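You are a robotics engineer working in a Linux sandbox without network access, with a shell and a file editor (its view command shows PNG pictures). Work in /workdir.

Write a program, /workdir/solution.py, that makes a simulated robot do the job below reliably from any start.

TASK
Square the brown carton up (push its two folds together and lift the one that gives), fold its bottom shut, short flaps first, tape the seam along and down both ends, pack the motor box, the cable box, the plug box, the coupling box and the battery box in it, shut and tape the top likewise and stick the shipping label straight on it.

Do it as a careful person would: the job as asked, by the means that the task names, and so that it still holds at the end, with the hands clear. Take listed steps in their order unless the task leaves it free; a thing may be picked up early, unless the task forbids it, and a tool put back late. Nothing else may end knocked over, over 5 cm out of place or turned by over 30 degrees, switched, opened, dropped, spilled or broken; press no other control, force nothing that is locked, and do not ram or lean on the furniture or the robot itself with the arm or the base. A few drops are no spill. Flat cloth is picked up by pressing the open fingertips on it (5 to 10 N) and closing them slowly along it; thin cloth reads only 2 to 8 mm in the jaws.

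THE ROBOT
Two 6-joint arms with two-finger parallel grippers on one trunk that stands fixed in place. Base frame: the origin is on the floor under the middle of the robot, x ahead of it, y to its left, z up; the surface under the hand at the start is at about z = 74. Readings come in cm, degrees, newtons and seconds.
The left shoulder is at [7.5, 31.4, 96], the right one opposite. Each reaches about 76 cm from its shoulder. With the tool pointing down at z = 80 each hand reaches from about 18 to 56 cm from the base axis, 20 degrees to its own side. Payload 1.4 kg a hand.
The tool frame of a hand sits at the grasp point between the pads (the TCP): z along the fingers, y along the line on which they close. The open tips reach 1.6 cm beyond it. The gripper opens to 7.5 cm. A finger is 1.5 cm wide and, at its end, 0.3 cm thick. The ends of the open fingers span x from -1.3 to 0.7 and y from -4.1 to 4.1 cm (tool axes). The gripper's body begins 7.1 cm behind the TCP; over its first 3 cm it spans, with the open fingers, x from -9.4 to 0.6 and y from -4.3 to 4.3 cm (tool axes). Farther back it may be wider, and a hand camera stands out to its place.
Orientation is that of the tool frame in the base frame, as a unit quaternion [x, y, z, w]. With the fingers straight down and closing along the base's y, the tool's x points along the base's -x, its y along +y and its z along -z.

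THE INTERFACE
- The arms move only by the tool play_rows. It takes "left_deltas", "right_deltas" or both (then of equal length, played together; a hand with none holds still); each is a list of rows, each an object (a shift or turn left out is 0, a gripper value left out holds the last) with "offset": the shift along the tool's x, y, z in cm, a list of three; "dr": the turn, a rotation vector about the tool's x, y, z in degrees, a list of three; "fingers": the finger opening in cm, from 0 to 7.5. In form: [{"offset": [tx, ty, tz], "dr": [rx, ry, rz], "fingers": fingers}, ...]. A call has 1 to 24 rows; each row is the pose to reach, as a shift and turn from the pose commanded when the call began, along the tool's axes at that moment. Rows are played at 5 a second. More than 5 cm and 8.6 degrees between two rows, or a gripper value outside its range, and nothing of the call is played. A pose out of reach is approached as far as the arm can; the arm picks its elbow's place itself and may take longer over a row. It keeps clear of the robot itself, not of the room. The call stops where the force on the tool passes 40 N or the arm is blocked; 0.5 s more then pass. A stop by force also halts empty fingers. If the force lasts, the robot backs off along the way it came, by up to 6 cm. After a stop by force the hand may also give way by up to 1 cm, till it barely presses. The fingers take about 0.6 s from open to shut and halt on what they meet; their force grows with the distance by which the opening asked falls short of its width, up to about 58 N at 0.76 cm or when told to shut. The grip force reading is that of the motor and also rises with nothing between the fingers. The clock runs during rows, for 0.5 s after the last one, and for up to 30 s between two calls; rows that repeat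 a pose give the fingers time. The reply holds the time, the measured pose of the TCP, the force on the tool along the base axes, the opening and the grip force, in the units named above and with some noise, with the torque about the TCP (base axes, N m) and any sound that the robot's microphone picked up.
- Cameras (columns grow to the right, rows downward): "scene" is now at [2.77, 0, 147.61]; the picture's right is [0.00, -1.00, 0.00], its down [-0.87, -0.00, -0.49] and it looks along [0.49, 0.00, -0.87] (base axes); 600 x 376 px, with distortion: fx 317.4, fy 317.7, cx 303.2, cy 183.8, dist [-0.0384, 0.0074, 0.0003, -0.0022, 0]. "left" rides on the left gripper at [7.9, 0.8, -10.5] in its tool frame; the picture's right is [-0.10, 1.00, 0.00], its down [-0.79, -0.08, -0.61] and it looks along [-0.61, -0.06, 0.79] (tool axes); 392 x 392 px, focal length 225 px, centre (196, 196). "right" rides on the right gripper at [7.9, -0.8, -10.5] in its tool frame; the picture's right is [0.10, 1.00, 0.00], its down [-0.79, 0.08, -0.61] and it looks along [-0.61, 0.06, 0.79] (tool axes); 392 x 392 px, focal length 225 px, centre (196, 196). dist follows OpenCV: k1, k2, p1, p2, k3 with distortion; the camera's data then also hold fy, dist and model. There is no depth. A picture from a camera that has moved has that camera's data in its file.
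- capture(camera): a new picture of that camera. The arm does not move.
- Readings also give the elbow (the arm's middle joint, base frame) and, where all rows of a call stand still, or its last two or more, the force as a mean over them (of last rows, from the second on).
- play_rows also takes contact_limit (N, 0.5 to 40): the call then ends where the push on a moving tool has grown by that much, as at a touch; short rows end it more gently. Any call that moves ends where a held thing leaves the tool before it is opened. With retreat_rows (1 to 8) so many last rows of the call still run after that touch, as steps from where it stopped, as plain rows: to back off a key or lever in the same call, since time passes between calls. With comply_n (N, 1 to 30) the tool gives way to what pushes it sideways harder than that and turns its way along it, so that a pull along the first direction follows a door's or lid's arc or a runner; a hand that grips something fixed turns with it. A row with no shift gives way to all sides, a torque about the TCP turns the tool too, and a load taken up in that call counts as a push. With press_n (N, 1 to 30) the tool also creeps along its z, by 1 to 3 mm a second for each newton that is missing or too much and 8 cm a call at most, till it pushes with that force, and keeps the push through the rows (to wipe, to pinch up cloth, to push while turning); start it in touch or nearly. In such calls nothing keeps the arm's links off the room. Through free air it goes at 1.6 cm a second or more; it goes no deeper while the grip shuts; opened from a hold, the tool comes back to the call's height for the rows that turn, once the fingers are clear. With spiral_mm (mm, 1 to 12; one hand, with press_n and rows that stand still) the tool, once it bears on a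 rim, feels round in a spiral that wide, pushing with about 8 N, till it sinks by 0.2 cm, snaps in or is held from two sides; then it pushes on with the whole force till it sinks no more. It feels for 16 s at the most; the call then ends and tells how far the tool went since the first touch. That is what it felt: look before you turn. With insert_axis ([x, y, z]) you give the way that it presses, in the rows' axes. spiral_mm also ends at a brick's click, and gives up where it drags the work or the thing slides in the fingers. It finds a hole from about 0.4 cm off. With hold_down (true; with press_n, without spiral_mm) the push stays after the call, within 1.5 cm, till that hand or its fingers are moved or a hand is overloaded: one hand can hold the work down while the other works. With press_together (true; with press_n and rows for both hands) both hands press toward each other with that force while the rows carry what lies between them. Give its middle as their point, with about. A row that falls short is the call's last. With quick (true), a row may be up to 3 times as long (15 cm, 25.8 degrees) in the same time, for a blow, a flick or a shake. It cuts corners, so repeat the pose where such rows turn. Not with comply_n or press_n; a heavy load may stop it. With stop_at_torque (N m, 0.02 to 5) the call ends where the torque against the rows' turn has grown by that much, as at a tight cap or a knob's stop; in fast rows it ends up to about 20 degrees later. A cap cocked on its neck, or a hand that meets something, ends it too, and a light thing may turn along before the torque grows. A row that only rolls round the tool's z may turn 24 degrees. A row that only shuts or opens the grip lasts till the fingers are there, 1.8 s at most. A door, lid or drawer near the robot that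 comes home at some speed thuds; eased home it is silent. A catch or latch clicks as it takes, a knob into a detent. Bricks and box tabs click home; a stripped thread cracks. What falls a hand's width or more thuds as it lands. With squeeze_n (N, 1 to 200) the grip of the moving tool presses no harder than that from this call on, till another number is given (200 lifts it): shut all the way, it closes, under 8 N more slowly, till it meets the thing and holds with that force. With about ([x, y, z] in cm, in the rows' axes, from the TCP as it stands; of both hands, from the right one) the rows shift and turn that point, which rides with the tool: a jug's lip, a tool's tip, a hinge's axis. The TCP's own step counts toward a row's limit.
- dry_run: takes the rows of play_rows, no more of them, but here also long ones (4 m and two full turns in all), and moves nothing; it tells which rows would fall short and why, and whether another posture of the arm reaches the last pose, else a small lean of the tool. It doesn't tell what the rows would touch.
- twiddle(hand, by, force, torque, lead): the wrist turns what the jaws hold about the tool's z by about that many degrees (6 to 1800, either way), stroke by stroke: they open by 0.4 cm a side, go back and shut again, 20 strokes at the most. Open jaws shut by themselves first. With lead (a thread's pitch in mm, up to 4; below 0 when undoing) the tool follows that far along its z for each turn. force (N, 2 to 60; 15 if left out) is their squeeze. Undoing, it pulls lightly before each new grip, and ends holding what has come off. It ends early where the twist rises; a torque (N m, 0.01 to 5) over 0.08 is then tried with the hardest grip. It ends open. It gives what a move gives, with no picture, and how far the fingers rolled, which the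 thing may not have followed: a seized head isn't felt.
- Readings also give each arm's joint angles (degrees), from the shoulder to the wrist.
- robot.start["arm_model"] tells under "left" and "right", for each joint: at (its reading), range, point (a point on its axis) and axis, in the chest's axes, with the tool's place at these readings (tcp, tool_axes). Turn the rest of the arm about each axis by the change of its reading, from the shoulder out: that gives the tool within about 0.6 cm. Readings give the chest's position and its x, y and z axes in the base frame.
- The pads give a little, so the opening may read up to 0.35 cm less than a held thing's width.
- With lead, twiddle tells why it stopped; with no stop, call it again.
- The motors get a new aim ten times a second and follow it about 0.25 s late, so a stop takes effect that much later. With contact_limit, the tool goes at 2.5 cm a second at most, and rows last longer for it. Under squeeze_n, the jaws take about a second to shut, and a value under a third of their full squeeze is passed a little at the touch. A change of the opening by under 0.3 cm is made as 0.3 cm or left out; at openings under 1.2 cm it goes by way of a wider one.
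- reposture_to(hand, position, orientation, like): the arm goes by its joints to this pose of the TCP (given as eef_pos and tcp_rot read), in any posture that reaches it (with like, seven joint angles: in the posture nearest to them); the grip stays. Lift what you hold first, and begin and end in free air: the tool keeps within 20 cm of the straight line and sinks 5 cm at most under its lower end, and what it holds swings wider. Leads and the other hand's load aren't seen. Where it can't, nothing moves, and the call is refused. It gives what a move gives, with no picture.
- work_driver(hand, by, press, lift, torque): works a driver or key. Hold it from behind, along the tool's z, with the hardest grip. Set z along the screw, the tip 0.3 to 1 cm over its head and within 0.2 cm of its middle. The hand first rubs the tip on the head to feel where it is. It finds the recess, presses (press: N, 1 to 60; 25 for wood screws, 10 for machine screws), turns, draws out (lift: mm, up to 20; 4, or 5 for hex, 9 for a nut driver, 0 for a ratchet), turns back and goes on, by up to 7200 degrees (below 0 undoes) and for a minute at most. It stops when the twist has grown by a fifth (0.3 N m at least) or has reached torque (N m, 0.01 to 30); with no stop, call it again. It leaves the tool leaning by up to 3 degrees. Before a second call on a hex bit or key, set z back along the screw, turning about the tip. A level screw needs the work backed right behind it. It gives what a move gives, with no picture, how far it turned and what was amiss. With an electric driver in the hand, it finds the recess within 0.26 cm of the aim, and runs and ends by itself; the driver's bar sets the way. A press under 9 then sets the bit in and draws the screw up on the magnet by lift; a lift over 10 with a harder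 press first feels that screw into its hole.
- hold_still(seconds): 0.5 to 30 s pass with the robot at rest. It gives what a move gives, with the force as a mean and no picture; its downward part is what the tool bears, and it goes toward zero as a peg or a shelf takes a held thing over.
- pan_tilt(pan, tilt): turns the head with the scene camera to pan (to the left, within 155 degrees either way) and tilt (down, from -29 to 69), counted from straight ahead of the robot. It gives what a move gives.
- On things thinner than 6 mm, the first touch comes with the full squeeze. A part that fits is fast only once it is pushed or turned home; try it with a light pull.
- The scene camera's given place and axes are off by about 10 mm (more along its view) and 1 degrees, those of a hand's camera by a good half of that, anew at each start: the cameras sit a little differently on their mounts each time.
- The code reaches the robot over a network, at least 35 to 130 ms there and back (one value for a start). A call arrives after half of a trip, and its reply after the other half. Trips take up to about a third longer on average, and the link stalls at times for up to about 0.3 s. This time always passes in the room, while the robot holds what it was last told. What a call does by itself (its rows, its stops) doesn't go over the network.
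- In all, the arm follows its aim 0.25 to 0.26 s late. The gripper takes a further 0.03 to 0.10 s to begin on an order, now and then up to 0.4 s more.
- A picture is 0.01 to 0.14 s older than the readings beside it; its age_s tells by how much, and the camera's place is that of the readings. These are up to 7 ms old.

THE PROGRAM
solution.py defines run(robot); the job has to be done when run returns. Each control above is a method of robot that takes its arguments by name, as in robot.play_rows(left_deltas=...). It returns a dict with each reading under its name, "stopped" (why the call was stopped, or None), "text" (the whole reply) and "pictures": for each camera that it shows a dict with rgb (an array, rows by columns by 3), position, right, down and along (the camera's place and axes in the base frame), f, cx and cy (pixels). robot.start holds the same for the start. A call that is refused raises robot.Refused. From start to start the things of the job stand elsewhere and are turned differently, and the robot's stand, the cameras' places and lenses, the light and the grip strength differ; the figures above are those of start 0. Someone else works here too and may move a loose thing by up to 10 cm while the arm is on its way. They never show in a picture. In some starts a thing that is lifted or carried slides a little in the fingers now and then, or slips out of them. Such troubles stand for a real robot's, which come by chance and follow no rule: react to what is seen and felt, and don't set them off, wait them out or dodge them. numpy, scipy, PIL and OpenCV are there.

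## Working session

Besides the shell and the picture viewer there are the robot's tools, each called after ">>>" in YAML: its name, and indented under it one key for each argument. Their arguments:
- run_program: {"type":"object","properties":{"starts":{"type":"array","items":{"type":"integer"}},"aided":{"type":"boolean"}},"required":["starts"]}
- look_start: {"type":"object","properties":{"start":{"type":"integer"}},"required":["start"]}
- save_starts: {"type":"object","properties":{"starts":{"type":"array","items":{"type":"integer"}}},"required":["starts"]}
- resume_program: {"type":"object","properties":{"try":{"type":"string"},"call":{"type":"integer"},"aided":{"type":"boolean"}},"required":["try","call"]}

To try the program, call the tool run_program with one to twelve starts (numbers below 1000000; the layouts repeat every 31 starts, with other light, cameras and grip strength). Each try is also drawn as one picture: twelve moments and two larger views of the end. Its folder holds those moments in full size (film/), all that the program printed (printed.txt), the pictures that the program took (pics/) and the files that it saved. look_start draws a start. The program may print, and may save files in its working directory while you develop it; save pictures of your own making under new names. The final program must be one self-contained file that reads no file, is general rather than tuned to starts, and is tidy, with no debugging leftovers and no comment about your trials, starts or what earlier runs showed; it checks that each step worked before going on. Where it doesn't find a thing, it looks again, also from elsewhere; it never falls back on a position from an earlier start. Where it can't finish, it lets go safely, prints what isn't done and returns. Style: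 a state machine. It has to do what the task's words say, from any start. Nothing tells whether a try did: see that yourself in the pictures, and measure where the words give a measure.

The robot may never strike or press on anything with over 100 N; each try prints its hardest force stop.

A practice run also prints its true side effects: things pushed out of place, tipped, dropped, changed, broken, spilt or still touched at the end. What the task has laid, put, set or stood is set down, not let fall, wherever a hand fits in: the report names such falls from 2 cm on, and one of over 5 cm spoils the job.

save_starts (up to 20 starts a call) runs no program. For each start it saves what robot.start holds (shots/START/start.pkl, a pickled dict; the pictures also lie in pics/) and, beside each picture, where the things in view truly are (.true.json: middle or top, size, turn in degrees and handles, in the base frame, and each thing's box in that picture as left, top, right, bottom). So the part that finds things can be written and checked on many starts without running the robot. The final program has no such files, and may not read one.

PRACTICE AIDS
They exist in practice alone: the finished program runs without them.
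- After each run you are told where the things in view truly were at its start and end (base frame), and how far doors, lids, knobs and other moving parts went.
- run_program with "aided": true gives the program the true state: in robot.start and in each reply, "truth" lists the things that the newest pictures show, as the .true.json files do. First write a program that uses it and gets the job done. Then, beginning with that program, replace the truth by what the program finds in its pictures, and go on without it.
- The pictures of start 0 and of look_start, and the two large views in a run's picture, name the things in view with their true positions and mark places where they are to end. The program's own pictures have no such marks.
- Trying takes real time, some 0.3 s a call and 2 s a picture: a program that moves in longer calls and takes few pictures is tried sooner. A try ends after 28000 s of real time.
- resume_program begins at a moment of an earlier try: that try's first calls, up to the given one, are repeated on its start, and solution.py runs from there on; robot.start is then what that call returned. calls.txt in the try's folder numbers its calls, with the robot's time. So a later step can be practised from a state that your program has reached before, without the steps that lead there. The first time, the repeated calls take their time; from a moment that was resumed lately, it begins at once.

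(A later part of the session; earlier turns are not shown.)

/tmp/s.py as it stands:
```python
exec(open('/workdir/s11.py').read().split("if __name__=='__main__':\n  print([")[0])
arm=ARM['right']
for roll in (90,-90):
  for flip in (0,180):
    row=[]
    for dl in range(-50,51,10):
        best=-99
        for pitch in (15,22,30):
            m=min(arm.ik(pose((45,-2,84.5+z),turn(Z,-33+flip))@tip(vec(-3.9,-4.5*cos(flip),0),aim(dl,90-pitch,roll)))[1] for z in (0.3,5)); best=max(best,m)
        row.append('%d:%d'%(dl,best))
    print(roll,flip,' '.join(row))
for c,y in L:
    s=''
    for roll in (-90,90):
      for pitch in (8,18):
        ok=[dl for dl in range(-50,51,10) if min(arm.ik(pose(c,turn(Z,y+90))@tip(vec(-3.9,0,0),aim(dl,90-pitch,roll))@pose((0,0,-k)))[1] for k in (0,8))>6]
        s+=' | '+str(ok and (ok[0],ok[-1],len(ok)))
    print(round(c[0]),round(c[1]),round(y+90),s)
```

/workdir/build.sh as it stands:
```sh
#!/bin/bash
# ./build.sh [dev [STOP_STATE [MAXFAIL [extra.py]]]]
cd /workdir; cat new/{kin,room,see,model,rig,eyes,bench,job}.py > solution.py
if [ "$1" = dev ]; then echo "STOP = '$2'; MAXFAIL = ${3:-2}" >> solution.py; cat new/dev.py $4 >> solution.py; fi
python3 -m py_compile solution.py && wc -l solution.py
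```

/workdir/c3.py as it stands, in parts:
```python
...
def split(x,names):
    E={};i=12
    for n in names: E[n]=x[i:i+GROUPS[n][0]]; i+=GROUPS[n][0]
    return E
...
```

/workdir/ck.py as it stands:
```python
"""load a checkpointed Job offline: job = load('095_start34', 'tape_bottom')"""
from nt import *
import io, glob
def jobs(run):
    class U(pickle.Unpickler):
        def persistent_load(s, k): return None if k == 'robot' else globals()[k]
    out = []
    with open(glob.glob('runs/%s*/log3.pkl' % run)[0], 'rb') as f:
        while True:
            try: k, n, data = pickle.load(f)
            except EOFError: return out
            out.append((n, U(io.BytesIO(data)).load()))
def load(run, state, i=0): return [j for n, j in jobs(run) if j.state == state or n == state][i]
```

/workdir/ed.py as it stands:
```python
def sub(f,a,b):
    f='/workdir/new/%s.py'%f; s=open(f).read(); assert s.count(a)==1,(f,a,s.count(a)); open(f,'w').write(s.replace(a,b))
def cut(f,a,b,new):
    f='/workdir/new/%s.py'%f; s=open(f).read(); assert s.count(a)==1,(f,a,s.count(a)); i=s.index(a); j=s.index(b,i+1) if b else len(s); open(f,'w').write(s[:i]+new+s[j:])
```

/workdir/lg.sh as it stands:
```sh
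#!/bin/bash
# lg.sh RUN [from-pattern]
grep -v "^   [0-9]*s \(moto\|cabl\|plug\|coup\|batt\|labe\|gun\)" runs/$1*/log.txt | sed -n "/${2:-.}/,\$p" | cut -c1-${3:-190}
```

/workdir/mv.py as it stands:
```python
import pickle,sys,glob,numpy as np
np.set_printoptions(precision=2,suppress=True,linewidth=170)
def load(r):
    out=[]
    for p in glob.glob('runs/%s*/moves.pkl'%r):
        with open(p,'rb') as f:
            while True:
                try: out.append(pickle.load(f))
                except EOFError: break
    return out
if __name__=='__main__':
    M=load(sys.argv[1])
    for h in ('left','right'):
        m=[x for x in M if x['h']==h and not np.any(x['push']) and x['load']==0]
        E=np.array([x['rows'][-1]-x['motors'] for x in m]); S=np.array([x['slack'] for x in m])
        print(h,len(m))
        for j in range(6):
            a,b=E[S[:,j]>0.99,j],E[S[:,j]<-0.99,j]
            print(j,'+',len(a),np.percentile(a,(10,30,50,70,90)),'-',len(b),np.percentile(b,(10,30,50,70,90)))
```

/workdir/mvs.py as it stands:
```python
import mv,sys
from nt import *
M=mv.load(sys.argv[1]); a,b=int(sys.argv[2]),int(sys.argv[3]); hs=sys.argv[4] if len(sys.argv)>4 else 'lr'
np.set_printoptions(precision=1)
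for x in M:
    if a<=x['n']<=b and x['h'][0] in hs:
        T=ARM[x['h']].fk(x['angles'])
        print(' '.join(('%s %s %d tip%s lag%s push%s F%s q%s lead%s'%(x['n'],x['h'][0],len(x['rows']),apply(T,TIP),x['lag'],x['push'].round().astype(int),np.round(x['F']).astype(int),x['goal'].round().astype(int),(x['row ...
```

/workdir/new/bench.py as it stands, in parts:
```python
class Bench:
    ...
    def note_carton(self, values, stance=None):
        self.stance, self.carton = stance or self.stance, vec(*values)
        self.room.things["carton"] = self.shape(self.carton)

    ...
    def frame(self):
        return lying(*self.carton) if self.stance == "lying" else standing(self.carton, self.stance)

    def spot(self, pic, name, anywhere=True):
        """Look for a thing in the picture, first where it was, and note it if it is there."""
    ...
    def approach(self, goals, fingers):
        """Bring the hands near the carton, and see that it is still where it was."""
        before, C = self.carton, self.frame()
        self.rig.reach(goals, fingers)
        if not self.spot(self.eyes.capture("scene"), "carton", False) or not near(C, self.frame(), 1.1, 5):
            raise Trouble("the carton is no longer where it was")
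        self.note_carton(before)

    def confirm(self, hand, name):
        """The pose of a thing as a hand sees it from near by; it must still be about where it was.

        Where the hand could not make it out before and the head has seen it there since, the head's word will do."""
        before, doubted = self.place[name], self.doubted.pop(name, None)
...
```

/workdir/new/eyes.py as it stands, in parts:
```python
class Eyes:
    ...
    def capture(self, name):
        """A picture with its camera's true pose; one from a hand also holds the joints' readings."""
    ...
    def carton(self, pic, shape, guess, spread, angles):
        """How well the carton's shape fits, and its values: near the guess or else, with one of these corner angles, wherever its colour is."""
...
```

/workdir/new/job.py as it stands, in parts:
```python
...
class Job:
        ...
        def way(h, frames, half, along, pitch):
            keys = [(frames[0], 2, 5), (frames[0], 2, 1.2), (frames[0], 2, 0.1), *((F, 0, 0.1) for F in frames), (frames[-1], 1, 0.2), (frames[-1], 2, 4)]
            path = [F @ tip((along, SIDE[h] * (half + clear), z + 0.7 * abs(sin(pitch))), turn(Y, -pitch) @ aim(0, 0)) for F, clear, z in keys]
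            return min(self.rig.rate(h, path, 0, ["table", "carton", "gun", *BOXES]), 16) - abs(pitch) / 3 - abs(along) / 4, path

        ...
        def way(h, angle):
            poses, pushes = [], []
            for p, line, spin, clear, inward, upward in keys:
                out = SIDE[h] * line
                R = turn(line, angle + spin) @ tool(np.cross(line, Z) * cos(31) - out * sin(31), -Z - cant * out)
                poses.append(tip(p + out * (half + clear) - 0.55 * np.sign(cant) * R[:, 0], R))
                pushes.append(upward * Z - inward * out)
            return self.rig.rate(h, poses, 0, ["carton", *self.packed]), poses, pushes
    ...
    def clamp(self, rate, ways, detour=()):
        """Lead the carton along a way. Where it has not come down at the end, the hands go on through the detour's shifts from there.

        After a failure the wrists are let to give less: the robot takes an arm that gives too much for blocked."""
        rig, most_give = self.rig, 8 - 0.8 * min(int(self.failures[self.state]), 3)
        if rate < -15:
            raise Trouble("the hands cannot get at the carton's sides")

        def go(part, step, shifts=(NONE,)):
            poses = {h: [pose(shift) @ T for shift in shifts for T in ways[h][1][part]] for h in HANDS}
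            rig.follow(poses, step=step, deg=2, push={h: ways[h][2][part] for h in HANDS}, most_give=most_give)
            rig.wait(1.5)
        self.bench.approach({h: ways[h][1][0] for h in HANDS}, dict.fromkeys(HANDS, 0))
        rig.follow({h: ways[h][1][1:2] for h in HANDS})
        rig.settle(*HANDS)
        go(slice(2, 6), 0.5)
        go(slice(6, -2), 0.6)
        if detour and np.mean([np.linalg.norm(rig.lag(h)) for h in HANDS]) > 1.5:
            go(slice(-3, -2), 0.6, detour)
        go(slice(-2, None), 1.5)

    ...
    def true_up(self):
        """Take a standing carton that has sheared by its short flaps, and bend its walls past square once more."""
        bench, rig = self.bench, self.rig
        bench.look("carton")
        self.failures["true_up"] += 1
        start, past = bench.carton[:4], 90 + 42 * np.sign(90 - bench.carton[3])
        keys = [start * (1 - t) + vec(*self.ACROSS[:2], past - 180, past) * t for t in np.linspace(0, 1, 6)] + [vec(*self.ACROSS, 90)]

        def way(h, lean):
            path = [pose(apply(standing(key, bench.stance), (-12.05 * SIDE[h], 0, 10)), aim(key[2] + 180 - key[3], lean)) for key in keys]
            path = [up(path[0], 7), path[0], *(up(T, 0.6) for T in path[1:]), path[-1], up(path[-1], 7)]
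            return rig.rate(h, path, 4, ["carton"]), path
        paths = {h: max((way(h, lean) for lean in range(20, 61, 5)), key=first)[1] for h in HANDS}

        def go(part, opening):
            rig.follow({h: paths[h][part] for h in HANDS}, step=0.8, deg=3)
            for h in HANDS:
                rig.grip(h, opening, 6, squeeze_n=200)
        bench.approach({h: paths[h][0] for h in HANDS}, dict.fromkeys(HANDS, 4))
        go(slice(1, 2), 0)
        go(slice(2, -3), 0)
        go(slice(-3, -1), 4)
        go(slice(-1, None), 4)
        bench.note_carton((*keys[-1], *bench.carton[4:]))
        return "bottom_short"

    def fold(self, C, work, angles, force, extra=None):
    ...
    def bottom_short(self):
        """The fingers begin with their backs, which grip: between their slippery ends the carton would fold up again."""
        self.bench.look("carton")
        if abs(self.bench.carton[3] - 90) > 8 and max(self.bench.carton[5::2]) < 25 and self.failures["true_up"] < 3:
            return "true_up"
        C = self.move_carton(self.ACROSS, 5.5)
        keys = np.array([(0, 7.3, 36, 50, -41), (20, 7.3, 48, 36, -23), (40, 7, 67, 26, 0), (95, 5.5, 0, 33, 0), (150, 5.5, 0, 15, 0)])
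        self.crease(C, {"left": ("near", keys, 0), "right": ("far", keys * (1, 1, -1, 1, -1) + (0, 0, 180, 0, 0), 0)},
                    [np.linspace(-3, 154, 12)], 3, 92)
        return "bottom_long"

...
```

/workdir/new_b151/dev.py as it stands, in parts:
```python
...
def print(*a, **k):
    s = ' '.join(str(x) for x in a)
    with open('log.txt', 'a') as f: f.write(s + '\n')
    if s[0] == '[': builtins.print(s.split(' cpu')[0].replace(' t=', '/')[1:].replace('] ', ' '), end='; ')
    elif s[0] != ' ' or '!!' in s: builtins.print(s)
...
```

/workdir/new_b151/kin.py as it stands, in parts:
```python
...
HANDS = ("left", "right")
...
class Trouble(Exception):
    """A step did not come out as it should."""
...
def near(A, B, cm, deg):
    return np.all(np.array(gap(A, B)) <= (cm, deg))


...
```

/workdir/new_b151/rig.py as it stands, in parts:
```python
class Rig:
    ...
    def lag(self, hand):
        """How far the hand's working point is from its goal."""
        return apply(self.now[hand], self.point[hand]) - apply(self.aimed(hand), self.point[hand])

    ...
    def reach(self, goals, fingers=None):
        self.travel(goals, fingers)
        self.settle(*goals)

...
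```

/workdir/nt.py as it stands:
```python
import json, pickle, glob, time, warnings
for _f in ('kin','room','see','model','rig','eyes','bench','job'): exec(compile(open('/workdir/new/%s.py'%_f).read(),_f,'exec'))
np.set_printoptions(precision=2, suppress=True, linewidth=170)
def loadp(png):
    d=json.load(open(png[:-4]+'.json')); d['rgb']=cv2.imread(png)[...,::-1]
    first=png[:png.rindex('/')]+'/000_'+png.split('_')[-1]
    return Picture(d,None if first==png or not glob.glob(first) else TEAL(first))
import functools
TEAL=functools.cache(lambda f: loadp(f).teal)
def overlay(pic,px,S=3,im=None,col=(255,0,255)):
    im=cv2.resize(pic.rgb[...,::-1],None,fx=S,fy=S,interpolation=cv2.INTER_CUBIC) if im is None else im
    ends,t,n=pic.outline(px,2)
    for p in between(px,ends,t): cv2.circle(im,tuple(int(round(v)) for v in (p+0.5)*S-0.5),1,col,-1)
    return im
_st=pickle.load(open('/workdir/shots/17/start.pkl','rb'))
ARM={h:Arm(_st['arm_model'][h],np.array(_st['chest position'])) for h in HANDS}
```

>>> run_program:
  starts: [20,23,28]
  aided: true

```text
start 20: the program ran to its end; ended at 535 s after 304 calls; force stops 0; side effects: none; picture: runs/155_start20/film.png
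truly, at the start (base frame, cm): brown carton middle [39.3, -5.0, 74.2], turned 8.0 degrees; motor box middle [28.7, 28.0, 76.1], turned -90.0 degrees; brown carton inside top [40.0, -9.4, 82.8], turned 8.0 degrees; cable box middle [38.3, 23.1, 75.8], turned -87.0 degrees; plug box middle [67.3, 17.4, 75.6], turned 71.0 degrees; coupling box middle [56.9, 33.1, 76.0], turned -38.0 degrees; battery box middle [46.7, 28.3, 75.3], turned 9.0 degrees; shipping label middle [69.0, -45.5, 81.5], turned -110.0 degrees; brown carton left wall middle [35.9, -5.5, 74.9], turned to 2.0 degrees (shut 90.0, open 0.0); brown carton left bottom flap middle [37.2, -14.4, 74.9], turned to 0.0 degrees (shut 90.0, open 0.0); brown carton front bottom flap middle [40.7, -14.3, 74.2], turned to 0.0 degrees (shut 90.0, open 0.0); brown carton left top flap middle [34.6, 3.4, 74.9], turned to 0.0 degrees (shut 90.0, open 0.0); brown carton front top flap middle [38.0, 4.3, 74.2], turned to 0.0 degrees (shut 90.0, open 0.0); brown carton back wall middle [56.1, -2.6, 75.2], turned to 178.0 degrees (shut 90.0, open 0.0); brown carton back bottom flap middle [57.5, -11.8, 75.2], turned to 0.0 degrees (shut 90.0, open 0.0); brown carton back top flap middle [54.8, 6.7, 75.2], turned to 0.0 degrees (shut 90.0, open 0.0)
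truly, at the end (base frame, cm): brown carton middle [43.9, -6.6, 87.6], turned -27.0 degrees; motor box middle [33.2, 38.0, 76.1], turned -164.0 degrees; brown carton inside top [47.8, 1.2, 92.1], turned -27.0 degrees; cable box middle [34.8, 48.7, 75.8], turned 6.0 degrees; plug box middle [49.5, 42.4, 75.6], turned 16.0 degrees; coupling box middle [56.9, 33.1, 76.0], turned -38.0 degrees; battery box middle [46.7, 28.3, 75.3], turned 9.0 degrees; shipping label middle [69.0, -45.5, 81.5], turned -110.0 degrees; red tape gun middle [40.6, -49.0, 76.9], turned 35.0 degrees
truly, parts that move: brown carton left wall turns from 90 (shut) to 0 (open) degrees: 2 at the start, 2 to 135 on the way, 59.7 at the end; brown carton left bottom flap turns from 90 (shut) to 0 (open) degrees: 0 at the start, 0 to 0.6 on the way, 0.6 at the end; brown carton front bottom flap turns from 90 (shut) to 0 (open) degrees: 0 at the start, 0 to 0.2 on the way, 0.2 at the end; brown carton left top flap turns from 90 (shut) to 0 (open) degrees: 0 at the start, 0 to 0.4 on the way, 0.3 at the end; brown carton front top flap turns from 90 (shut) to 0 (open) degrees: 0 at the start, -0.1 to 0 on the way, -0.1 at the end; brown carton back wall turns from 90 (shut) to 0 (open) degrees: 178 at the start, 45 to 178 on the way, 120.3 at the end; brown carton back bottom flap turns from 90 (shut) to 0 (open) degrees: 0 at the start, 0 to 0.2 on the way, 0.2 at the end; brown carton back top flap turns from 90 (shut) to 0 (open) degrees: 0 at the start, 0 to 0.9 on the way, 0.9 at the end
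1/1 calibrate; 57/99 survey; 61/104 stage_gun; 82/134 clear; Could not make room for the carton: the motor is no longer where it was.
93/154 clear; 109/178 clear;    !! call 118 stopped: stopped in row 6 (left hand): the held thing left the tool; the commanded pose is now the measured one
Could not make room for the carton: a move was cut short (stopped in row 6 (left hand): the held thing left the tool; the commanded pose is now the measured one).
132/215 clear; 150/244 clear; 160/261 clear; 185/299 clear; 188/304 slide; 198/326 clear; 201/332 slide; 213/354 clear; 216/360 slide; 225/376 clear; 228/381 square; 243/417 turn_over; 264/470 bottom_short; 266/473 true_up; Could not make its corners square: the carton is no longer where it was.
280/495 true_up; Could not make its corners square: the carton is no longer where it was.
291/514 true_up; Could not make its corners square: the carton is no longer where it was.
Not done: make its corners square; fold the bottom's short flaps; fold the bottom's long flaps; tape the bottom; turn the carton upright; pack the boxes; fold the top's short flaps; fold the top's long flaps; tape the top; stick the label on; rub the label down; put the tape gun back

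start 23: the program ran to its end; ended at 1340 s after 717 calls; force stops 0; side effects: none; picture: runs/155_start23/film.png
truly, at the start (base frame, cm): brown carton middle [49.0, -1.5, 74.2], turned -90.0 degrees; motor box middle [39.0, 32.3, 76.1], turned -10.0 degrees; brown carton inside top [44.5, -1.5, 82.8], turned -90.0 degrees; cable box middle [68.8, 2.4, 75.8], turned -116.0 degrees; plug box middle [69.5, 16.3, 75.6], turned -129.0 degrees; coupling box middle [58.8, 36.0, 76.0], turned 69.0 degrees; battery box middle [51.3, 21.8, 75.3], turned 87.0 degrees; shipping label middle [74.5, -43.0, 81.5], turned -90.0 degrees; brown carton back bottom flap middle [39.6, -18.5, 75.2], turned to 0.0 degrees (shut 90.0, open 0.0); brown carton front bottom flap middle [39.6, -1.5, 74.2], turned to 0.0 degrees (shut 90.0, open 0.0); brown carton left bottom flap middle [40.0, 2.0, 74.9], turned to 0.0 degrees (shut 90.0, open 0.0); brown carton left wall middle [49.0, 2.0, 74.9], turned to 2.0 degrees (shut 90.0, open 0.0); brown carton back wall middle [49.0, -18.5, 75.2], turned to 178.0 degrees (shut 90.0, open 0.0); brown carton left top flap middle [58.0, 2.0, 74.9], turned to 0.0 degrees (shut 90.0, open 0.0); brown carton front top flap middle [58.4, -1.5, 74.2], turned to 0.0 degrees (shut 90.0, open 0.0); brown carton back top flap middle [58.4, -18.5, 75.2], turned to 0.0 degrees (shut 90.0, open 0.0)
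truly, at the end (base frame, cm): brown carton middle [51.6, -5.4, 79.2], turned -158.0 degrees; shipping label middle [49.4, -1.2, 84.5], turned -69.0 degrees; red tape gun middle [50.6, -45.8, 76.9], turned 10.0 degrees
truly, parts that move: brown carton back bottom flap turns from 90 (shut) to 0 (open) degrees: 0 at the start, -1 to 90.4 on the way, 90 at the end; brown carton front bottom flap turns from 90 (shut) to 0 (open) degrees: 0 at the start, -0.9 to 90.4 on the way, 90 at the end; brown carton left bottom flap turns from 90 (shut) to 0 (open) degrees: 0 at the start, 0 to 159.1 on the way, 89.7 at the end; brown carton left wall turns from 90 (shut) to 0 (open) degrees: 2 at the start, 2 to 135 on the way, 91.1 at the end; brown carton back wall turns from 90 (shut) to 0 (open) degrees: 178 at the start, 45 to 178 on the way, 88.9 at the end; brown carton left top flap turns from 90 (shut) to 0 (open) degrees: 0 at the start, 0 to 120.7 on the way, 89.9 at the end; brown carton front top flap turns from 90 (shut) to 0 (open) degrees: 0 at the start, 0 to 90.3 on the way, 90.1 at the end; brown carton back top flap turns from 90 (shut) to 0 (open) degrees: 0 at the start, 0 to 90.3 on the way, 90.1 at the end
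1/1 calibrate; 55/93 survey; 59/97 stage_gun; 78/125 clear; 98/152 clear; 120/183 clear; Could not make room for the carton: the hand does not see the plug.
135/207 clear; 137/210 slide; 145/225 clear; 157/250 clear; 181/289 clear; 192/312 clear; 218/352 clear; 221/358 square; 234/392 turn_over; 253/433 bottom_short; 263/458 bottom_long; 295/538 tape_bottom; 351/662 turn_upright; 371/716 pack; 390/740 pack; 414/778 pack; 441/820 pack; 467/862 pack; 495/905 pack; 522/947 top_short; 544/986 top_long; 566/1031 tape_top; 641/1188 label; 682/1275 rub_label; 699/1313 return_gun; The carton is packed, taped and labelled.

start 28: the program ran to its end; ended at 1331 s after 717 calls; force stops 0; side effects: none; picture: runs/155_start28/film.png
truly, at the start (base frame, cm): brown carton middle [33.7, -3.3, 74.2], turned -74.0 degrees; motor box middle [46.0, 26.4, 76.1], turned 15.0 degrees; brown carton inside top [29.4, -4.5, 82.8], turned -74.0 degrees; cable box middle [70.4, 23.7, 75.8], turned -3.0 degrees; plug box middle [41.4, 16.3, 75.6], turned -128.0 degrees; coupling box middle [30.4, 33.8, 76.0], turned -92.0 degrees; battery box middle [59.8, 7.1, 75.3], turned 168.0 degrees; shipping label middle [62.8, -48.9, 81.5], turned -82.0 degrees; brown carton back bottom flap middle [29.3, -22.2, 75.2], turned to 0.0 degrees (shut 90.0, open 0.0); brown carton back wall middle [38.3, -19.7, 75.2], turned to 178.0 degrees (shut 90.0, open 0.0); brown carton front bottom flap middle [24.6, -5.9, 74.2], turned to 0.0 degrees (shut 90.0, open 0.0); brown carton left bottom flap middle [24.1, -2.4, 74.9], turned to 0.0 degrees (shut 90.0, open 0.0); brown carton left wall middle [32.7, 0.1, 74.9], turned to 2.0 degrees (shut 90.0, open 0.0); brown carton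 left top flap middle [41.4, 2.5, 74.9], turned to 0.0 degrees (shut 90.0, open 0.0); brown carton back top flap middle [47.3, -17.1, 75.2], turned to 0.0 degrees (shut 90.0, open 0.0); brown carton front top flap middle [42.7, -0.8, 74.2], turned to 0.0 degrees (shut 90.0, open 0.0)
truly, at the end (base frame, cm): brown carton middle [51.8, -5.0, 79.2], turned -159.0 degrees; shipping label middle [49.8, -0.2, 84.5], turned -69.0 degrees; red tape gun middle [40.9, -46.5, 76.9], turned 20.0 degrees; label feeder middle [65.4, -48.5, 77.7], turned -82.0 degrees
truly, parts that move: brown carton back bottom flap turns from 90 (shut) to 0 (open) degrees: 0 at the start, 0 to 90.3 on the way, 90 at the end; brown carton back wall turns from 90 (shut) to 0 (open) degrees: 178 at the start, 45 to 178 on the way, 89.1 at the end; brown carton front bottom flap turns from 90 (shut) to 0 (open) degrees: 0 at the start, 0 to 90.3 on the way, 90 at the end; brown carton left bottom flap turns from 90 (shut) to 0 (open) degrees: 0 at the start, 0 to 155.2 on the way, 89.7 at the end; brown carton left wall turns from 90 (shut) to 0 (open) degrees: 2 at the start, 2 to 135 on the way, 90.9 at the end; brown carton left top flap turns from 90 (shut) to 0 (open) degrees: 0 at the start, -0.1 to 120.1 on the way, 89.9 at the end; brown carton back top flap turns from 90 (shut) to 0 (open) degrees: 0 at the start, 0 to 90.3 on the way, 90 at the end; brown carton front top flap turns from 90 (shut) to 0 (open) degrees: 0 at the start, 0 to 90.3 on the way, 90.1 at the end
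1/1 calibrate; 59/112 survey; 63/116 stage_gun; 86/146 clear; 107/180 clear; Could not make room for the carton: the fingers have missed the motor.
125/204 clear; 143/228 clear; 161/257 clear;    !! call 172 stopped: stopped in row 7 (left hand): the held thing left the tool; the commanded pose is now the measured one
Could not make room for the carton: a move was cut short (stopped in row 7 (left hand): the held thing left the tool; the commanded pose is now the measured one).
186/295 clear; 205/324 clear; 208/329 slide; 216/346 clear; 219/351 square; 236/388 turn_over; 251/424 bottom_short; 262/450 bottom_long; 298/532 tape_bottom; 355/654 turn_upright; 373/704 pack; 401/744 pack; 427/787 pack; 450/825 pack; 469/854 pack; 494/890 pack; 518/928 top_short; 536/963 top_long; 558/1008 tape_top;    !! call 606 stopped: stopped in row 13 (right hand): the held thing left the tool; the commanded pose is now the measured one
   !! call 606 heard thud
Could not tape the top: a move was cut short (stopped in row 13 (right hand): the held thing left the tool; the commanded pose is now the measured one).
620/1139 tape_top; 629/1154 label; 685/1269 rub_label; 699/1304 return_gun; The carton is packed, taped and labelled.
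```

```bash
cd /workdir; ./lg.sh 155_start20 "slide" 200 | head -60; python3 mvs.py 155_start20 243 264 | cut -c1-130; ./lg.sh 155_start28 "tape_top" 200 | head -30
```

```text
[188 t=304] slide cpu20
[198 t=326] clear cpu21
   200s carton [39  0 32 -1]  q0.98
[201 t=332] slide cpu21
[213 t=354] clear cpu22
   215s carton [40  4 18 -1]  q0.98
[216 t=360] slide cpu23
[225 t=376] clear cpu23
   227s carton [41  1  6 -1] e[-0.4 -0.1 -0.7] 0 tilt2 th2  q0.97
[228 t=381] square cpu23
   229s carton [41  1  6 -1] e[-0.4 -0.1 -0.7] 0 tilt2 th2  q0.97
   242s carton [41  4  6 88] e[-0.4 -0.3  0. ] -0 tilt0 th88  q0.75
[243 t=417] turn_over cpu25
   244s carton [41  4  6 87] e[-0.4 -0.2  0. ] -0 tilt0 th88  q0.75
[264 t=470] bottom_short cpu28
   265s carton [ 50  -2 -27 120  -1   1   2   2]  q0.91
[266 t=473] true_up cpu29
   267s carton [ 50  -2 -27 120  -1   0   2   2]  q0.91
   272s carton UNSEEN q0.45
Could not make its corners square: the carton is no longer where it was.
[280 t=495] true_up cpu30
   281s carton [ 50  -2 -27 120  -1   1   2   2]  q0.91
   283s carton UNSEEN q0.40
Could not make its corners square: the carton is no longer where it was.
[291 t=514] true_up cpu31
   292s carton [ 50  -2 -27 120  -1   1   2   2]  q0.91
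   297s carton UNSEEN q0.42
Could not make its corners square: the carton is no longer where it was.
Not done: make its corners square; fold the bottom's short flaps; fold the bottom's long flaps; tape the bottom; turn the carton upright; pack the boxes; fold the top's short flaps; fold the top's lon
245 l 15 tip[36.1 18.5 86.4] lag[0.1 -0.1 -0.1] push[0 0 0] F[6 1 -2] q[ 5 -7 148 -2 65 19] lead[0 -1 1 -1 -1 1]
245 r 15 tip[40.1 -12. 86.7] lag[-0.1 0.2 0.2] push[0 0 0] F[0 -1 4] q[15 4 150 -32 67 15] lead[0 1 1 -2 -1 1]
247 l 3 tip[36. 17.1 83.4] lag[-0.1 0. -0.1] push[0 0 0] F[1 2 4] q[ 8 0 151 -13 67 22] lead[0 1 1 -2 1 1]
247 r 3 tip[39.8 -10.8 83.3] lag[-0.2 -0.1 -0.2] push[0 0 0] F[1 -1 3] q[19 13 152 -43 70 17] lead[0 1 1 -3 1 1]
248 r 2 tip[40.4 -10.6 83.8] lag[0.3 0.1 0.3] push[0 0 0] F[3 -1 4] q[19 13 152 -43 70 17] lead[0 1 1 -1 1 1]
249 r 2 tip[40.2 -10.5 83.8] lag[0.2 0.2 0.3] push[0 0 0] F[1 -1 3] q[19 13 152 -43 70 17] lead[0 1 1 1 -1 0]
250 r 2 tip[39.9 -10.6 83.4] lag[-0.1 0.1 -0.1] push[0 0 0] F[0 0 3] q[19 13 152 -43 70 17] lead[0 1 1 1 -1 1]
252 l 34 tip[40. 11.6 96.1] lag[-0.4 -0.6 -0.1] push[1 -8 0] F[-5 10 -4] q[16 -6 123 19 73 29] lead[2 0 -2 -2 -4 2]
252 r 34 tip[43.6 -12.6 95.6] lag[-0.2 -0. -0.5] push[-1 8 0] F[0 -4 -5] q[13 -4 131 -3 65 14] lead[1 -2 -1 0 -8 1]
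255 l 37 tip[41.4 9.9 93. ] lag[-0.3 -2.4 1.8] push[0 -8 0] F[-4 3 0] q[14 3 126 10 68 22] lead[0 1 -1 -1 -2 0]
255 r 37 tip[41.7 -10. 92.4] lag[-0.8 2.7 1.7] push[0 8 0] F[-5 0 2] q[16 -1 144 -22 72 19] lead[0 1 0 -1 -1 0]
258 l 43 tip[40.9 9. 92.5] lag[-0.8 -3.3 1.3] push[0 -8 0] F[6 -1 0] q[14 3 126 10 68 22] lead[0 -1 1 -1 1 1]
258 r 43 tip[41.3 -9.2 92. ] lag[-1.2 3.4 1.3] push[0 8 0] F[4 -1 0] q[16 -1 144 -22 72 19] lead[0 -1 1 -1 0 1]
260 l 6 tip[41.8 16.4 90.9] lag[0.1 0.1 -0.3] push[0 0 0] F[5 -1 -1] q[ 7 2 126 13 63 16] lead[0 -2 1 1 -1 -1]
260 r 6 tip[42.7 -16.8 90.7] lag[0.2 -0.1 -0. ] push[0 0 0] F[7 3 -2] q[ 7 -3 145 -19 65 14] lead[-1 -1 1 1 -2 -1]
262 l 15 tip[23.7 51.2 93.8] lag[0. 0.1 0.1] push[0 0 0] F[1 0 -4] q[-50 0 110 60 90 0] lead[0 -1 -1 1 1 -1]
262 r 15 tip[23.8 -51.3 93.7] lag[0.1 -0.3 -0. ] push[0 0 0] F[-3 4 -4] q[-50 0 110 60 90 0] lead[0 1 -1 2 1 -1]
[558 t=1008] tape_top cpu47
   560s carton [ 41   1 -34  92  53  90  52  90]  q0.96
   561s carton [ 41   1 -34  92  54  90  52  90]  q0.96
   572s carton [ 44  -2 -35  92  53  91  52  90]  q0.96
   574H gun(37 -49 35)e(-0.2 -0.4 0.0 1) q0.90
   585 held gun [0.1 0.  0.8] [-0.4 -0.6  0.3] q0.91
   !! call 606 stopped: stopped in row 13 (right hand): the held thing left the tool; the commanded pose is now the measured one
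   !! call 606 heard thud
Could not tape the top: a move was cut short (stopped in row 13 (right hand): the held thing left the tool; the commanded pose is now the measured one).
[620 t=1139] tape_top cpu52
   621s carton [ 44  -2 -34  91  87  89  91  90]  q0.92
   622 taped [50. 52. 51. 53. 58. 57. 56. 58. 59. 58. 62.]
   625 taped [69. 64. 61.]
   628 taped [20. 19. 19.]
[629 t=1154] label cpu55
   631s carton [ 44  -2 -34  91  86  90  91  90]  q0.92
   646s carton [48  3 20 91 87 90 89 90]  q0.96
   658s carton [48  3 22 90 88 90 88 90]  q0.97
   659s carton [48  3 22 91 88 90 88 90]  q0.97
   665H labe(62 -49 8)e(-0.7 0.1 -0.5 -0) q0.92
   683s carton [48  3 22 90 88 90 88 90]  q0.96
   684 label (array([-0.4, -3.3]), 0.2) q0.95 False
[685 t=1269] rub_label cpu62
   686s carton [48  3 22 90 88 90 88 90]  q0.96
   687 label (array([-0.4, -3.3]), 0.3) q0.95 False
   697s carton [48  3 21 91 88 91 88 90]  q0.97
   698 label (array([-0.4, -3.3]), 0.2) q0.96 False
[699 t=1304] return_gun cpu64
   700s carton [48  3 21 90 88 91 88 90]  q0.97
   702H gun(48 -50 53)e(-0.5 -0.5 0.0 -0) q0.90
```

View /workdir/runs/155_start20/film.png

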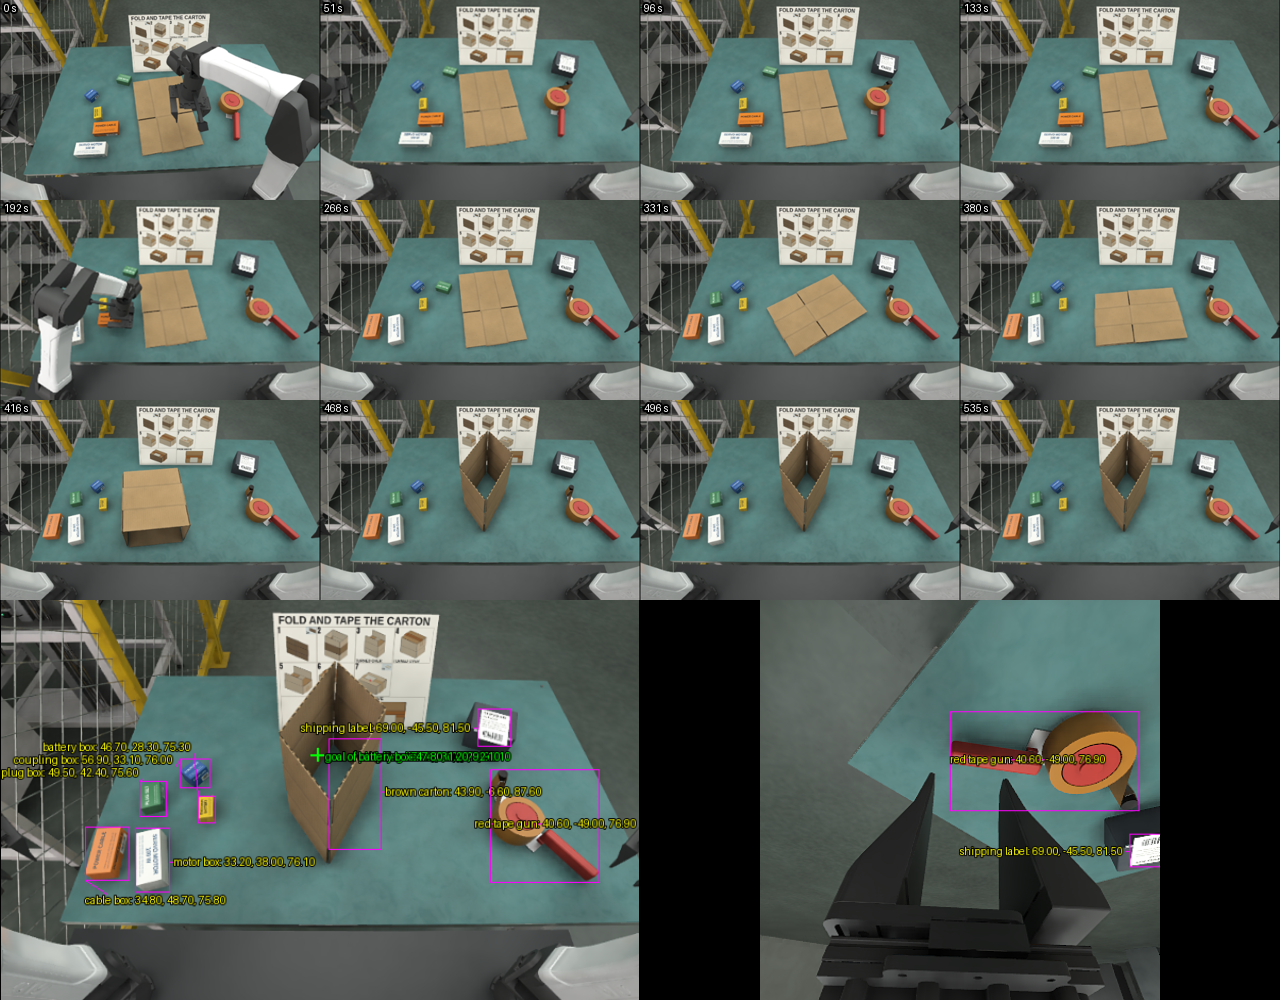

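```bash
cd /workdir; cat > to.py <<'E'
from ck import *
import sys
for run in sorted(glob.glob('runs/1[345][0-9]_start*/moves.pkl'))[-52:]:
    run = run.split('/')[1]
    try: js = jobs(run)
    except Exception as e: continue
    idx = [i for i, (n, j) in enumerate(js) if j.state == 'turn_over']
    if not idx or idx[0] + 2 >= len(js): continue
    a, b = js[idx[0]][0], js[idx[0] + 1][0]; job = js[idx[0]][1]; rig = job.rig
    ms = []
    with open('runs/%s/moves.pkl' % run, 'rb') as f:
        while True:
            try: m = pickle.load(f)
            except EOFError: break
            if a < m['n'] <= b and np.linalg.norm(m['push']) > 3: ms.append(m)
    if len(ms) < 4: continue
    j2 = js[idx[0] + 2][1]
    print(run, job.bench.carton.round().astype(int), ' '.join('%s%s' % (m['h'][0], m['lag'].round(1)) for m in ms[:4]).replace('  ', ' ').replace('[ ', '['), 'q6 %.0f %.0f' % (ms[0]['goal'][5], ms[1]['goal'][5]), j2.state, j2.bench.carton[:4].round().astype(int) if j2.state == 'true_up' else '')
E
python3 to.py
```

```text
143_start71 [41  3  1 87] l[-0.2 -0.5 -0.2] r[-0.1 0.1 -0.4] l[0.4 -0.6 0.9] r[-0.1 0.2 0.2] q6 24 19 true_up [ 41   0 -93  79]
143_start72 [42  4  0 86] l[-0.6 -0.5 -0.6] r[0.1 -0.3 -0.3] l[0.2 -0.2 0.4] r[-0.1 0.2 0.1] q6 20 19 bottom_long 
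143_start73 [41  4  2 87] l[-0.4 -0.6 -0.2] r[-0.3 0.2 -0.4] l[0.1 -0.7 0.8] r[0. 0.3 0.3] q6 22 18 true_up [ 42   0 -93  79]
143_start74 [41  3  2 87] l[-0.3 -0.4 -0.2] r[-0.2 0.1 -0.4] l[0.3 -0.3 0.8] r[-0.  0.3 0.3] q6 22 18 bottom_long 
143_start75 [41  4  2 87] l[-0.1 -0.4 -0.2] r[-0.3 0. -0.4] l[0.4 -0.1 0.5] r[-0.1 0.4 0.4] q6 24 18 bottom_long 
143_start76 [42  4  3 87] l[-0.5 -0.5 -0.3] r[-0.1 -0. -0.3] l[0.2 -0.4 0.6] r[0.3 0.2 0.5] q6 25 18 bottom_long 
143_start77 [40  4  4 86] l[-0.3 -0.5 0.1] r[-0. -0.1 -0.5] l[0.4 -0.3 0.8] r[0.3 0.1 0.6] q6 25 18 bottom_long 
143_start79 [41  3  3 87] l[-0.5 -0.6 -0.3] r[-0.2 0.2 -0.4] l[0.2 -0.5 0.9] r[0. 0.4 0.5] q6 24 17 true_up [ 42   0 -93  80]
143_start80 [41  3  3 88] l[-0.2 -0.5 -0.2] r[-0.2 -0.1 -0.4] l[0.2 -0.2 0.5] r[0. 0.3 0.5] q6 24 17 bottom_long 
143_start81 [42  5  1 86] l[-0.3 -0.3 -0.4] r[-0.2 0. -0.6] l[1.5 -0.2 2. ] r[1.3 0.2 1.7] q6 23 18 bottom_short 
146_start100 [42  4  2 88] l[-0.5 -0.5 -0.4] r[-0.2 0.1 -0.2] l[-0. -0.3 0.3] r[-0.  0.5 0.5] q6 23 17 true_up [ 41   0 -93  79]
146_start101 [41  5  0 86] l[-0.5 -0.6 -0.3] r[-0.1 -0.1 -0.4] l[0.3 -0.3 0.7] r[-0.1 0.2 0.2] q6 20 19 bottom_long 
146_start107 [41  4  3 87] l[-0.4 -0.6 -0.2] r[-0. -0.1 -0.3] l[0.2 -0.4 0.8] r[0.1 0.2 0.4] q6 25 18 bottom_long 
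146_start94 [40  4  4 87] l[-0.3 -0.4 -0.1] r[-0.2 -0. -0.5] l[0.1 -0.2 0.3] r[0.1 0.3 0.5] q6 26 17 bottom_long 
146_start98 [42  3  3 86] l[-0.7 -0.5 -0.5] r[0.  0. -0.1] l[0.2 -0.4 0.8] r[0. 0.1 0.2] q6 23 19 bottom_long 
146_start99 [41  3  2 87] l[-0.3 -0.4 -0.1] r[-0.3 0.1 -0.6] l[0.3 -0.2 0.3] r[0. 0.4 0.5] q6 23 17 bottom_long 
149_start102 [40  4  2 87] l[-0.4 -0.5 -0.2] r[-0.  0.1 -0.3] l[0.5 -0.4 1. ] r[0.1 0.3 0.6] q6 25 18 bottom_long 
149_start109 [42  4  1 86] l[-0.6 -0.5 -0.6] r[-0. -0.1 -0.5] l[0.2 -0.4 0.7] r[0.1 0.3 0.5] q6 21 20 true_up [ 42   0 -93  82]
149_start124 [41  5  2 85] l[-0.3 -0.4 -0.3] r[-0.1 -0.2 -0.6] l[1.6 -0.4 2.3] r[1.5 0.1 2.1] q6 23 18 bottom_long 
149_start127 [41  4  2 85] l[-0.4 -0.4 -0.2] r[-0.3 -0. -0.6] l[0.1 -0.3 0.6] r[-0.3 0.3 0.2] q6 22 18 true_up [ 42   0 -94  78]
149_start128 [43  3 -1 85] l[-0.7 -0.5 -0.6] r[-0.1 -0.1 -0.4] l[0.5 -0.2 0.8] r[0.3 0.4 0.7] q6 18 19 bottom_long 
149_start138 [41  5  3 86] l[-0.5 -0.4 -0.4] r[-0.1 -0.1 -0.3] l[0.2 -0.3 0.5] r[0.1 0.1 0.3] q6 25 18 bottom_long 
149_start142 [42  4  3 89] l[-0.4 -0.5 -0.4] r[-0.3 -0. -0.5] l[0.2 -0.3 0.6] r[-0.2 0.4 0.3] q6 23 17 bottom_long 
149_start143 [42  4  3 87] l[-0.5 -0.3 -0.3] r[-0.4 0. -0.5] l[0.3 -0.1 0.5] r[-0.  0.4 0.3] q6 24 16 bottom_long 
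151_start103 [42  3  2 87] l[-0.7 -0.5 -0.7] r[0. -0.2 -0.1] l[0.4 -0.3 0.7] r[-0.  0.2 0.1] q6 23 18 bottom_long 
151_start104 [42  3  2 87] l[-0.4 -0.6 -0.2] r[-0.2 0.2 -0.2] l[0.2 -0.5 0.6] r[-0.1 0.4 0.5] q6 22 19 true_up [ 42   0 -93  79]
151_start105 [41  4  1 87] l[-0.4 -0.4 -0.3] r[-0.1 0. -0.4] l[0.3 -0.3 0.7] r[0.3 0.2 0.5] q6 21 18 bottom_long 
151_start106 [41  5  1 85] l[-0.2 -0.4 -0.1] r[-0.2 -0. -0.4] l[0.2 -0.1 0.4] r[-0.4 0.4 0.1] q6 24 18 bottom_long 
151_start108 [41  5  1 85] l[-0.4 -0.4 -0.4] r[-0.1 -0.1 -0.4] l[0.3 -0.4 1. ] r[0.2 0.1 0.4] q6 22 21 bottom_long 
151_start110 [41  3  3 87] l[-0.5 -0.5 -0.4] r[-0.2 -0. -0.4] l[0.1 -0.3 0.7] r[0.2 0.3 0.7] q6 23 17 bottom_long 
153_start22 [43  4  2 85] l[-0.2 -0.3 -0.4] r[-0. -0.1 -0.4] l[0.4 -0.2 0.6] r[0.1 0. 0.2] q6 24 20 bottom_long 
153_start28 [40  4  5 87] l[-0.2 -0.6 0.2] r[-0.2 0. -0.4] l[0.2 -0.4 0.7] r[-0.3 0.4 0.3] q6 27 17 true_up [ 41   0 -93  80]
155_start20 [41  4  6 88] l[-0.4 -0.6 -0.1] r[-0.2 -0. -0.5] l[-0.3 -2.4 1.8] r[-0.8 2.7 1.7] q6 29 14 true_up [ 50  -2 -27 120]
155_start23 [41  3  4 87] l[-0.4 -0.5 -0.2] r[-0.3 -0. -0.5] l[-0. -0.3 0.5] r[0. 0.2 0.3] q6 26 16 bottom_long 
155_start28 [41  4  3 87] l[-0.3 -0.5 -0.1] r[-0.1 0. -0.4] l[0.3 -0.3 0.7] r[0.1 0.3 0.6] q6 25 18 bottom_long 
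```

```bash
cd /workdir; cat > e_.py <<'E'
from ed import *
sub('bench', '''        """Bring the hands near the carton, and see that it is still where it was."""
        before, C = self.carton, self.frame()
        self.rig.reach(goals, fingers)
        if not self.spot(self.eyes.capture("scene"), "carton", False) or not near(C, self.frame(), 1.1, 5):
            raise Trouble("the carton is no longer where it was")
        self.note_carton(before)
''', '''        """Bring the hands near the carton, and see that it is still where it was.

        Where they hid it before and it has been seen there since, that will do."""
        before, C, doubted = self.carton, self.frame(), self.doubted.pop("carton", None)
        self.rig.reach(goals, fingers)
        found = self.spot(self.eyes.capture("scene"), "carton", False)
        if not (found and near(C, self.frame(), 1.1, 5)) and (doubted is None or not near(C, doubted, 0.7, 3)):
            self.doubted["carton"] = C
            raise Trouble("the carton is not seen where it was")
        self.note_carton(before)
''')
sub('job', '''        if detour and np.mean([np.linalg.norm(rig.lag(h)) for h in HANDS]) > 1.5:
''', '''        left, right = map(rig.lag, HANDS)
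        if detour and np.linalg.norm(left + right) > 3 and np.linalg.norm(left - right) < 2.5:
''')
sub('job', '''        """Lead the carton along a way. Where it has not come down at the end, the hands go on through the detour's shifts from there.
''', '''        """Lead the carton along a way. If it has neither come down nor sheared at the end, the hands go on through the detour's shifts.
''')
sub('job', '''        self.failures["true_up"] += 1
        start, past''', '''        start, past''')
sub('job', '''        bench.note_carton((*keys[-1], *bench.carton[4:]))
        return "bottom_short"''', '''        bench.note_carton((*keys[-1], *bench.carton[4:]))
        self.failures["true_up"] += 1
        return "bottom_short"''')
sub('job', '''self.failures["true_up"] < 3:''', '''self.failures["true_up"] < 4:''')
E
python3 e_.py; ./build.sh dev bottom_long 4; python3 mvs.py 155_start28 598 607 r | cut -c1-130; sed -n 600,608p runs/155_start28/calls.txt; uptime
```

```text
2276 solution.py
598 r 6 tip[21.1 15.1 95.1] lag[0. -1.1 -0.3] push[6 -4 0] F[-4 3 0] q[92 24 129 -51 139 -53] lead[-2 1 1 0 6 -8]
599 r 4 tip[21.6 15.6 91.5] lag[0.2 -1.1 -0.4] push[7 -5 -1] F[-9 -2 -1] q[91 31 128 -58 139 -53] lead[-3 1 -1 1 6 -9]
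600 r 6 tip[19.9 17.4 93.8] lag[0. 0. 0.1] push[0 0 0] F[1 -1 -9] q[92 28 125 -49 139 -45] lead[0 -3 -3 0 2 -1]
601 r 8 tip[18.5 14.2 99.1] lag[0.1 0.2 0.3] push[0 0 0] F[-2 6 -5] q[91 7 130 -29 133 -20] lead[-1 -2 0 -1 0 0]
600 1101.9 s play_rows
601 1104.1 s play_rows
602 1107.1 s play_rows
603 1112.7 s play_rows
604 1113.7 s play_rows
605 1119.8 s play_rows
606 1123.5 s play_rows
607 1124.4 s play_rows
608 1125.4 s play_rows
 09:39:59 up 20:51,  0 users,  load average: 0.08, 0.11, 0.15
```

>>> resume_program:
  try: "155_start20"
  call: 266

```text
start 20: the program ran to its end; ended at 579 s after 50 calls; force stops 0; side effects: none; picture: runs/156_start20/film.png
truly, at the start (base frame, cm): brown carton middle [39.3, -5.0, 74.2], turned 8.0 degrees; motor box middle [28.7, 28.0, 76.1], turned -90.0 degrees; brown carton inside top [40.0, -9.4, 82.8], turned 8.0 degrees; cable box middle [38.3, 23.1, 75.8], turned -87.0 degrees; plug box middle [67.3, 17.4, 75.6], turned 71.0 degrees; coupling box middle [56.9, 33.1, 76.0], turned -38.0 degrees; battery box middle [46.7, 28.3, 75.3], turned 9.0 degrees; shipping label middle [69.0, -45.5, 81.5], turned -110.0 degrees; brown carton left wall middle [35.9, -5.5, 74.9], turned to 2.0 degrees (shut 90.0, open 0.0); brown carton left bottom flap middle [37.2, -14.4, 74.9], turned to 0.0 degrees (shut 90.0, open 0.0); brown carton front bottom flap middle [40.7, -14.3, 74.2], turned to 0.0 degrees (shut 90.0, open 0.0); brown carton left top flap middle [34.6, 3.4, 74.9], turned to 0.0 degrees (shut 90.0, open 0.0); brown carton front top flap middle [38.0, 4.3, 74.2], turned to 0.0 degrees (shut 90.0, open 0.0); brown carton back wall middle [56.1, -2.6, 75.2], turned to 178.0 degrees (shut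 90.0, open 0.0); brown carton back bottom flap middle [57.5, -11.8, 75.2], turned to 0.0 degrees (shut 90.0, open 0.0); brown carton back top flap middle [54.8, 6.7, 75.2], turned to 0.0 degrees (shut 90.0, open 0.0)
truly, at the end (base frame, cm): brown carton middle [33.6, 0.3, 87.6], turned -94.0 degrees; motor box middle [33.2, 38.0, 76.1], turned -164.0 degrees; brown carton inside top [42.2, -0.4, 92.1], turned -94.0 degrees; cable box middle [34.8, 48.7, 75.8], turned 6.0 degrees; plug box middle [49.5, 42.4, 75.6], turned 16.0 degrees; coupling box middle [56.9, 33.1, 76.0], turned -38.0 degrees; battery box middle [46.7, 28.3, 75.3], turned 9.0 degrees; brown carton right bottom flap middle [41.6, -8.1, 92.1], turned to 92.3 degrees (shut 90.0, open 0.0); brown carton left bottom flap middle [42.9, 7.6, 92.1], turned to 93.0 degrees (shut 90.0, open 0.0); brown carton front bottom flap middle [33.6, 0.3, 97.0], turned to -0.1 degrees (shut 90.0, open 0.0); brown carton right wall middle [41.3, -12.4, 87.6], turned to 90.8 degrees (shut 90.0, open 0.0); brown carton left wall middle [43.2, 11.9, 87.6], turned to 90.8 degrees (shut 90.0, open 0.0); brown carton back bottom flap middle [50.9, -0.8, 97.0], turned to -0.4 degrees (shut 90.0, open 0.0); brown carton back wall middle [50.9, -0.8, 87.6], turned to 89.2 degrees (shut 90.0, open 0.0); brown carton right top flap middle [41.3, -12.4, 78.7], turned to -0.0 degrees (shut 90.0, open 0.0); brown carton left top flap middle [43.2, 11.9, 78.7], turned to 0.1 degrees (shut 90.0, open 0.0)
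truly, parts that move: brown carton left wall turns from 90 (shut) to 0 (open) degrees: 2 at the start, 2 to 135 on the way, 90.8 at the end; brown carton left bottom flap turns from 90 (shut) to 0 (open) degrees: 0 at the start, -1.3 to 157.5 on the way, 93 at the end; brown carton front bottom flap turns from 90 (shut) to 0 (open) degrees: 0 at the start, -0.1 to 0.2 on the way, -0.1 at the end; brown carton left top flap turns from 90 (shut) to 0 (open) degrees: 0 at the start, 0 to 0.4 on the way, 0.1 at the end; brown carton front top flap turns from 90 (shut) to 0 (open) degrees: 0 at the start, -0.5 to 0 on the way, -0.1 at the end; brown carton back wall turns from 90 (shut) to 0 (open) degrees: 178 at the start, 45 to 178 on the way, 89.2 at the end; brown carton back bottom flap turns from 90 (shut) to 0 (open) degrees: 0 at the start, -0.4 to 0.2 on the way, -0.4 at the end; brown carton back top flap turns from 90 (shut) to 0 (open) degrees: 0 at the start, 0 to 1 on the way, 1 at the end
267/474 true_up; Could not make its corners square: the carton is not seen where it was.
281/497 true_up; 302/546 bottom_short; 316/579 bottom_long;
```

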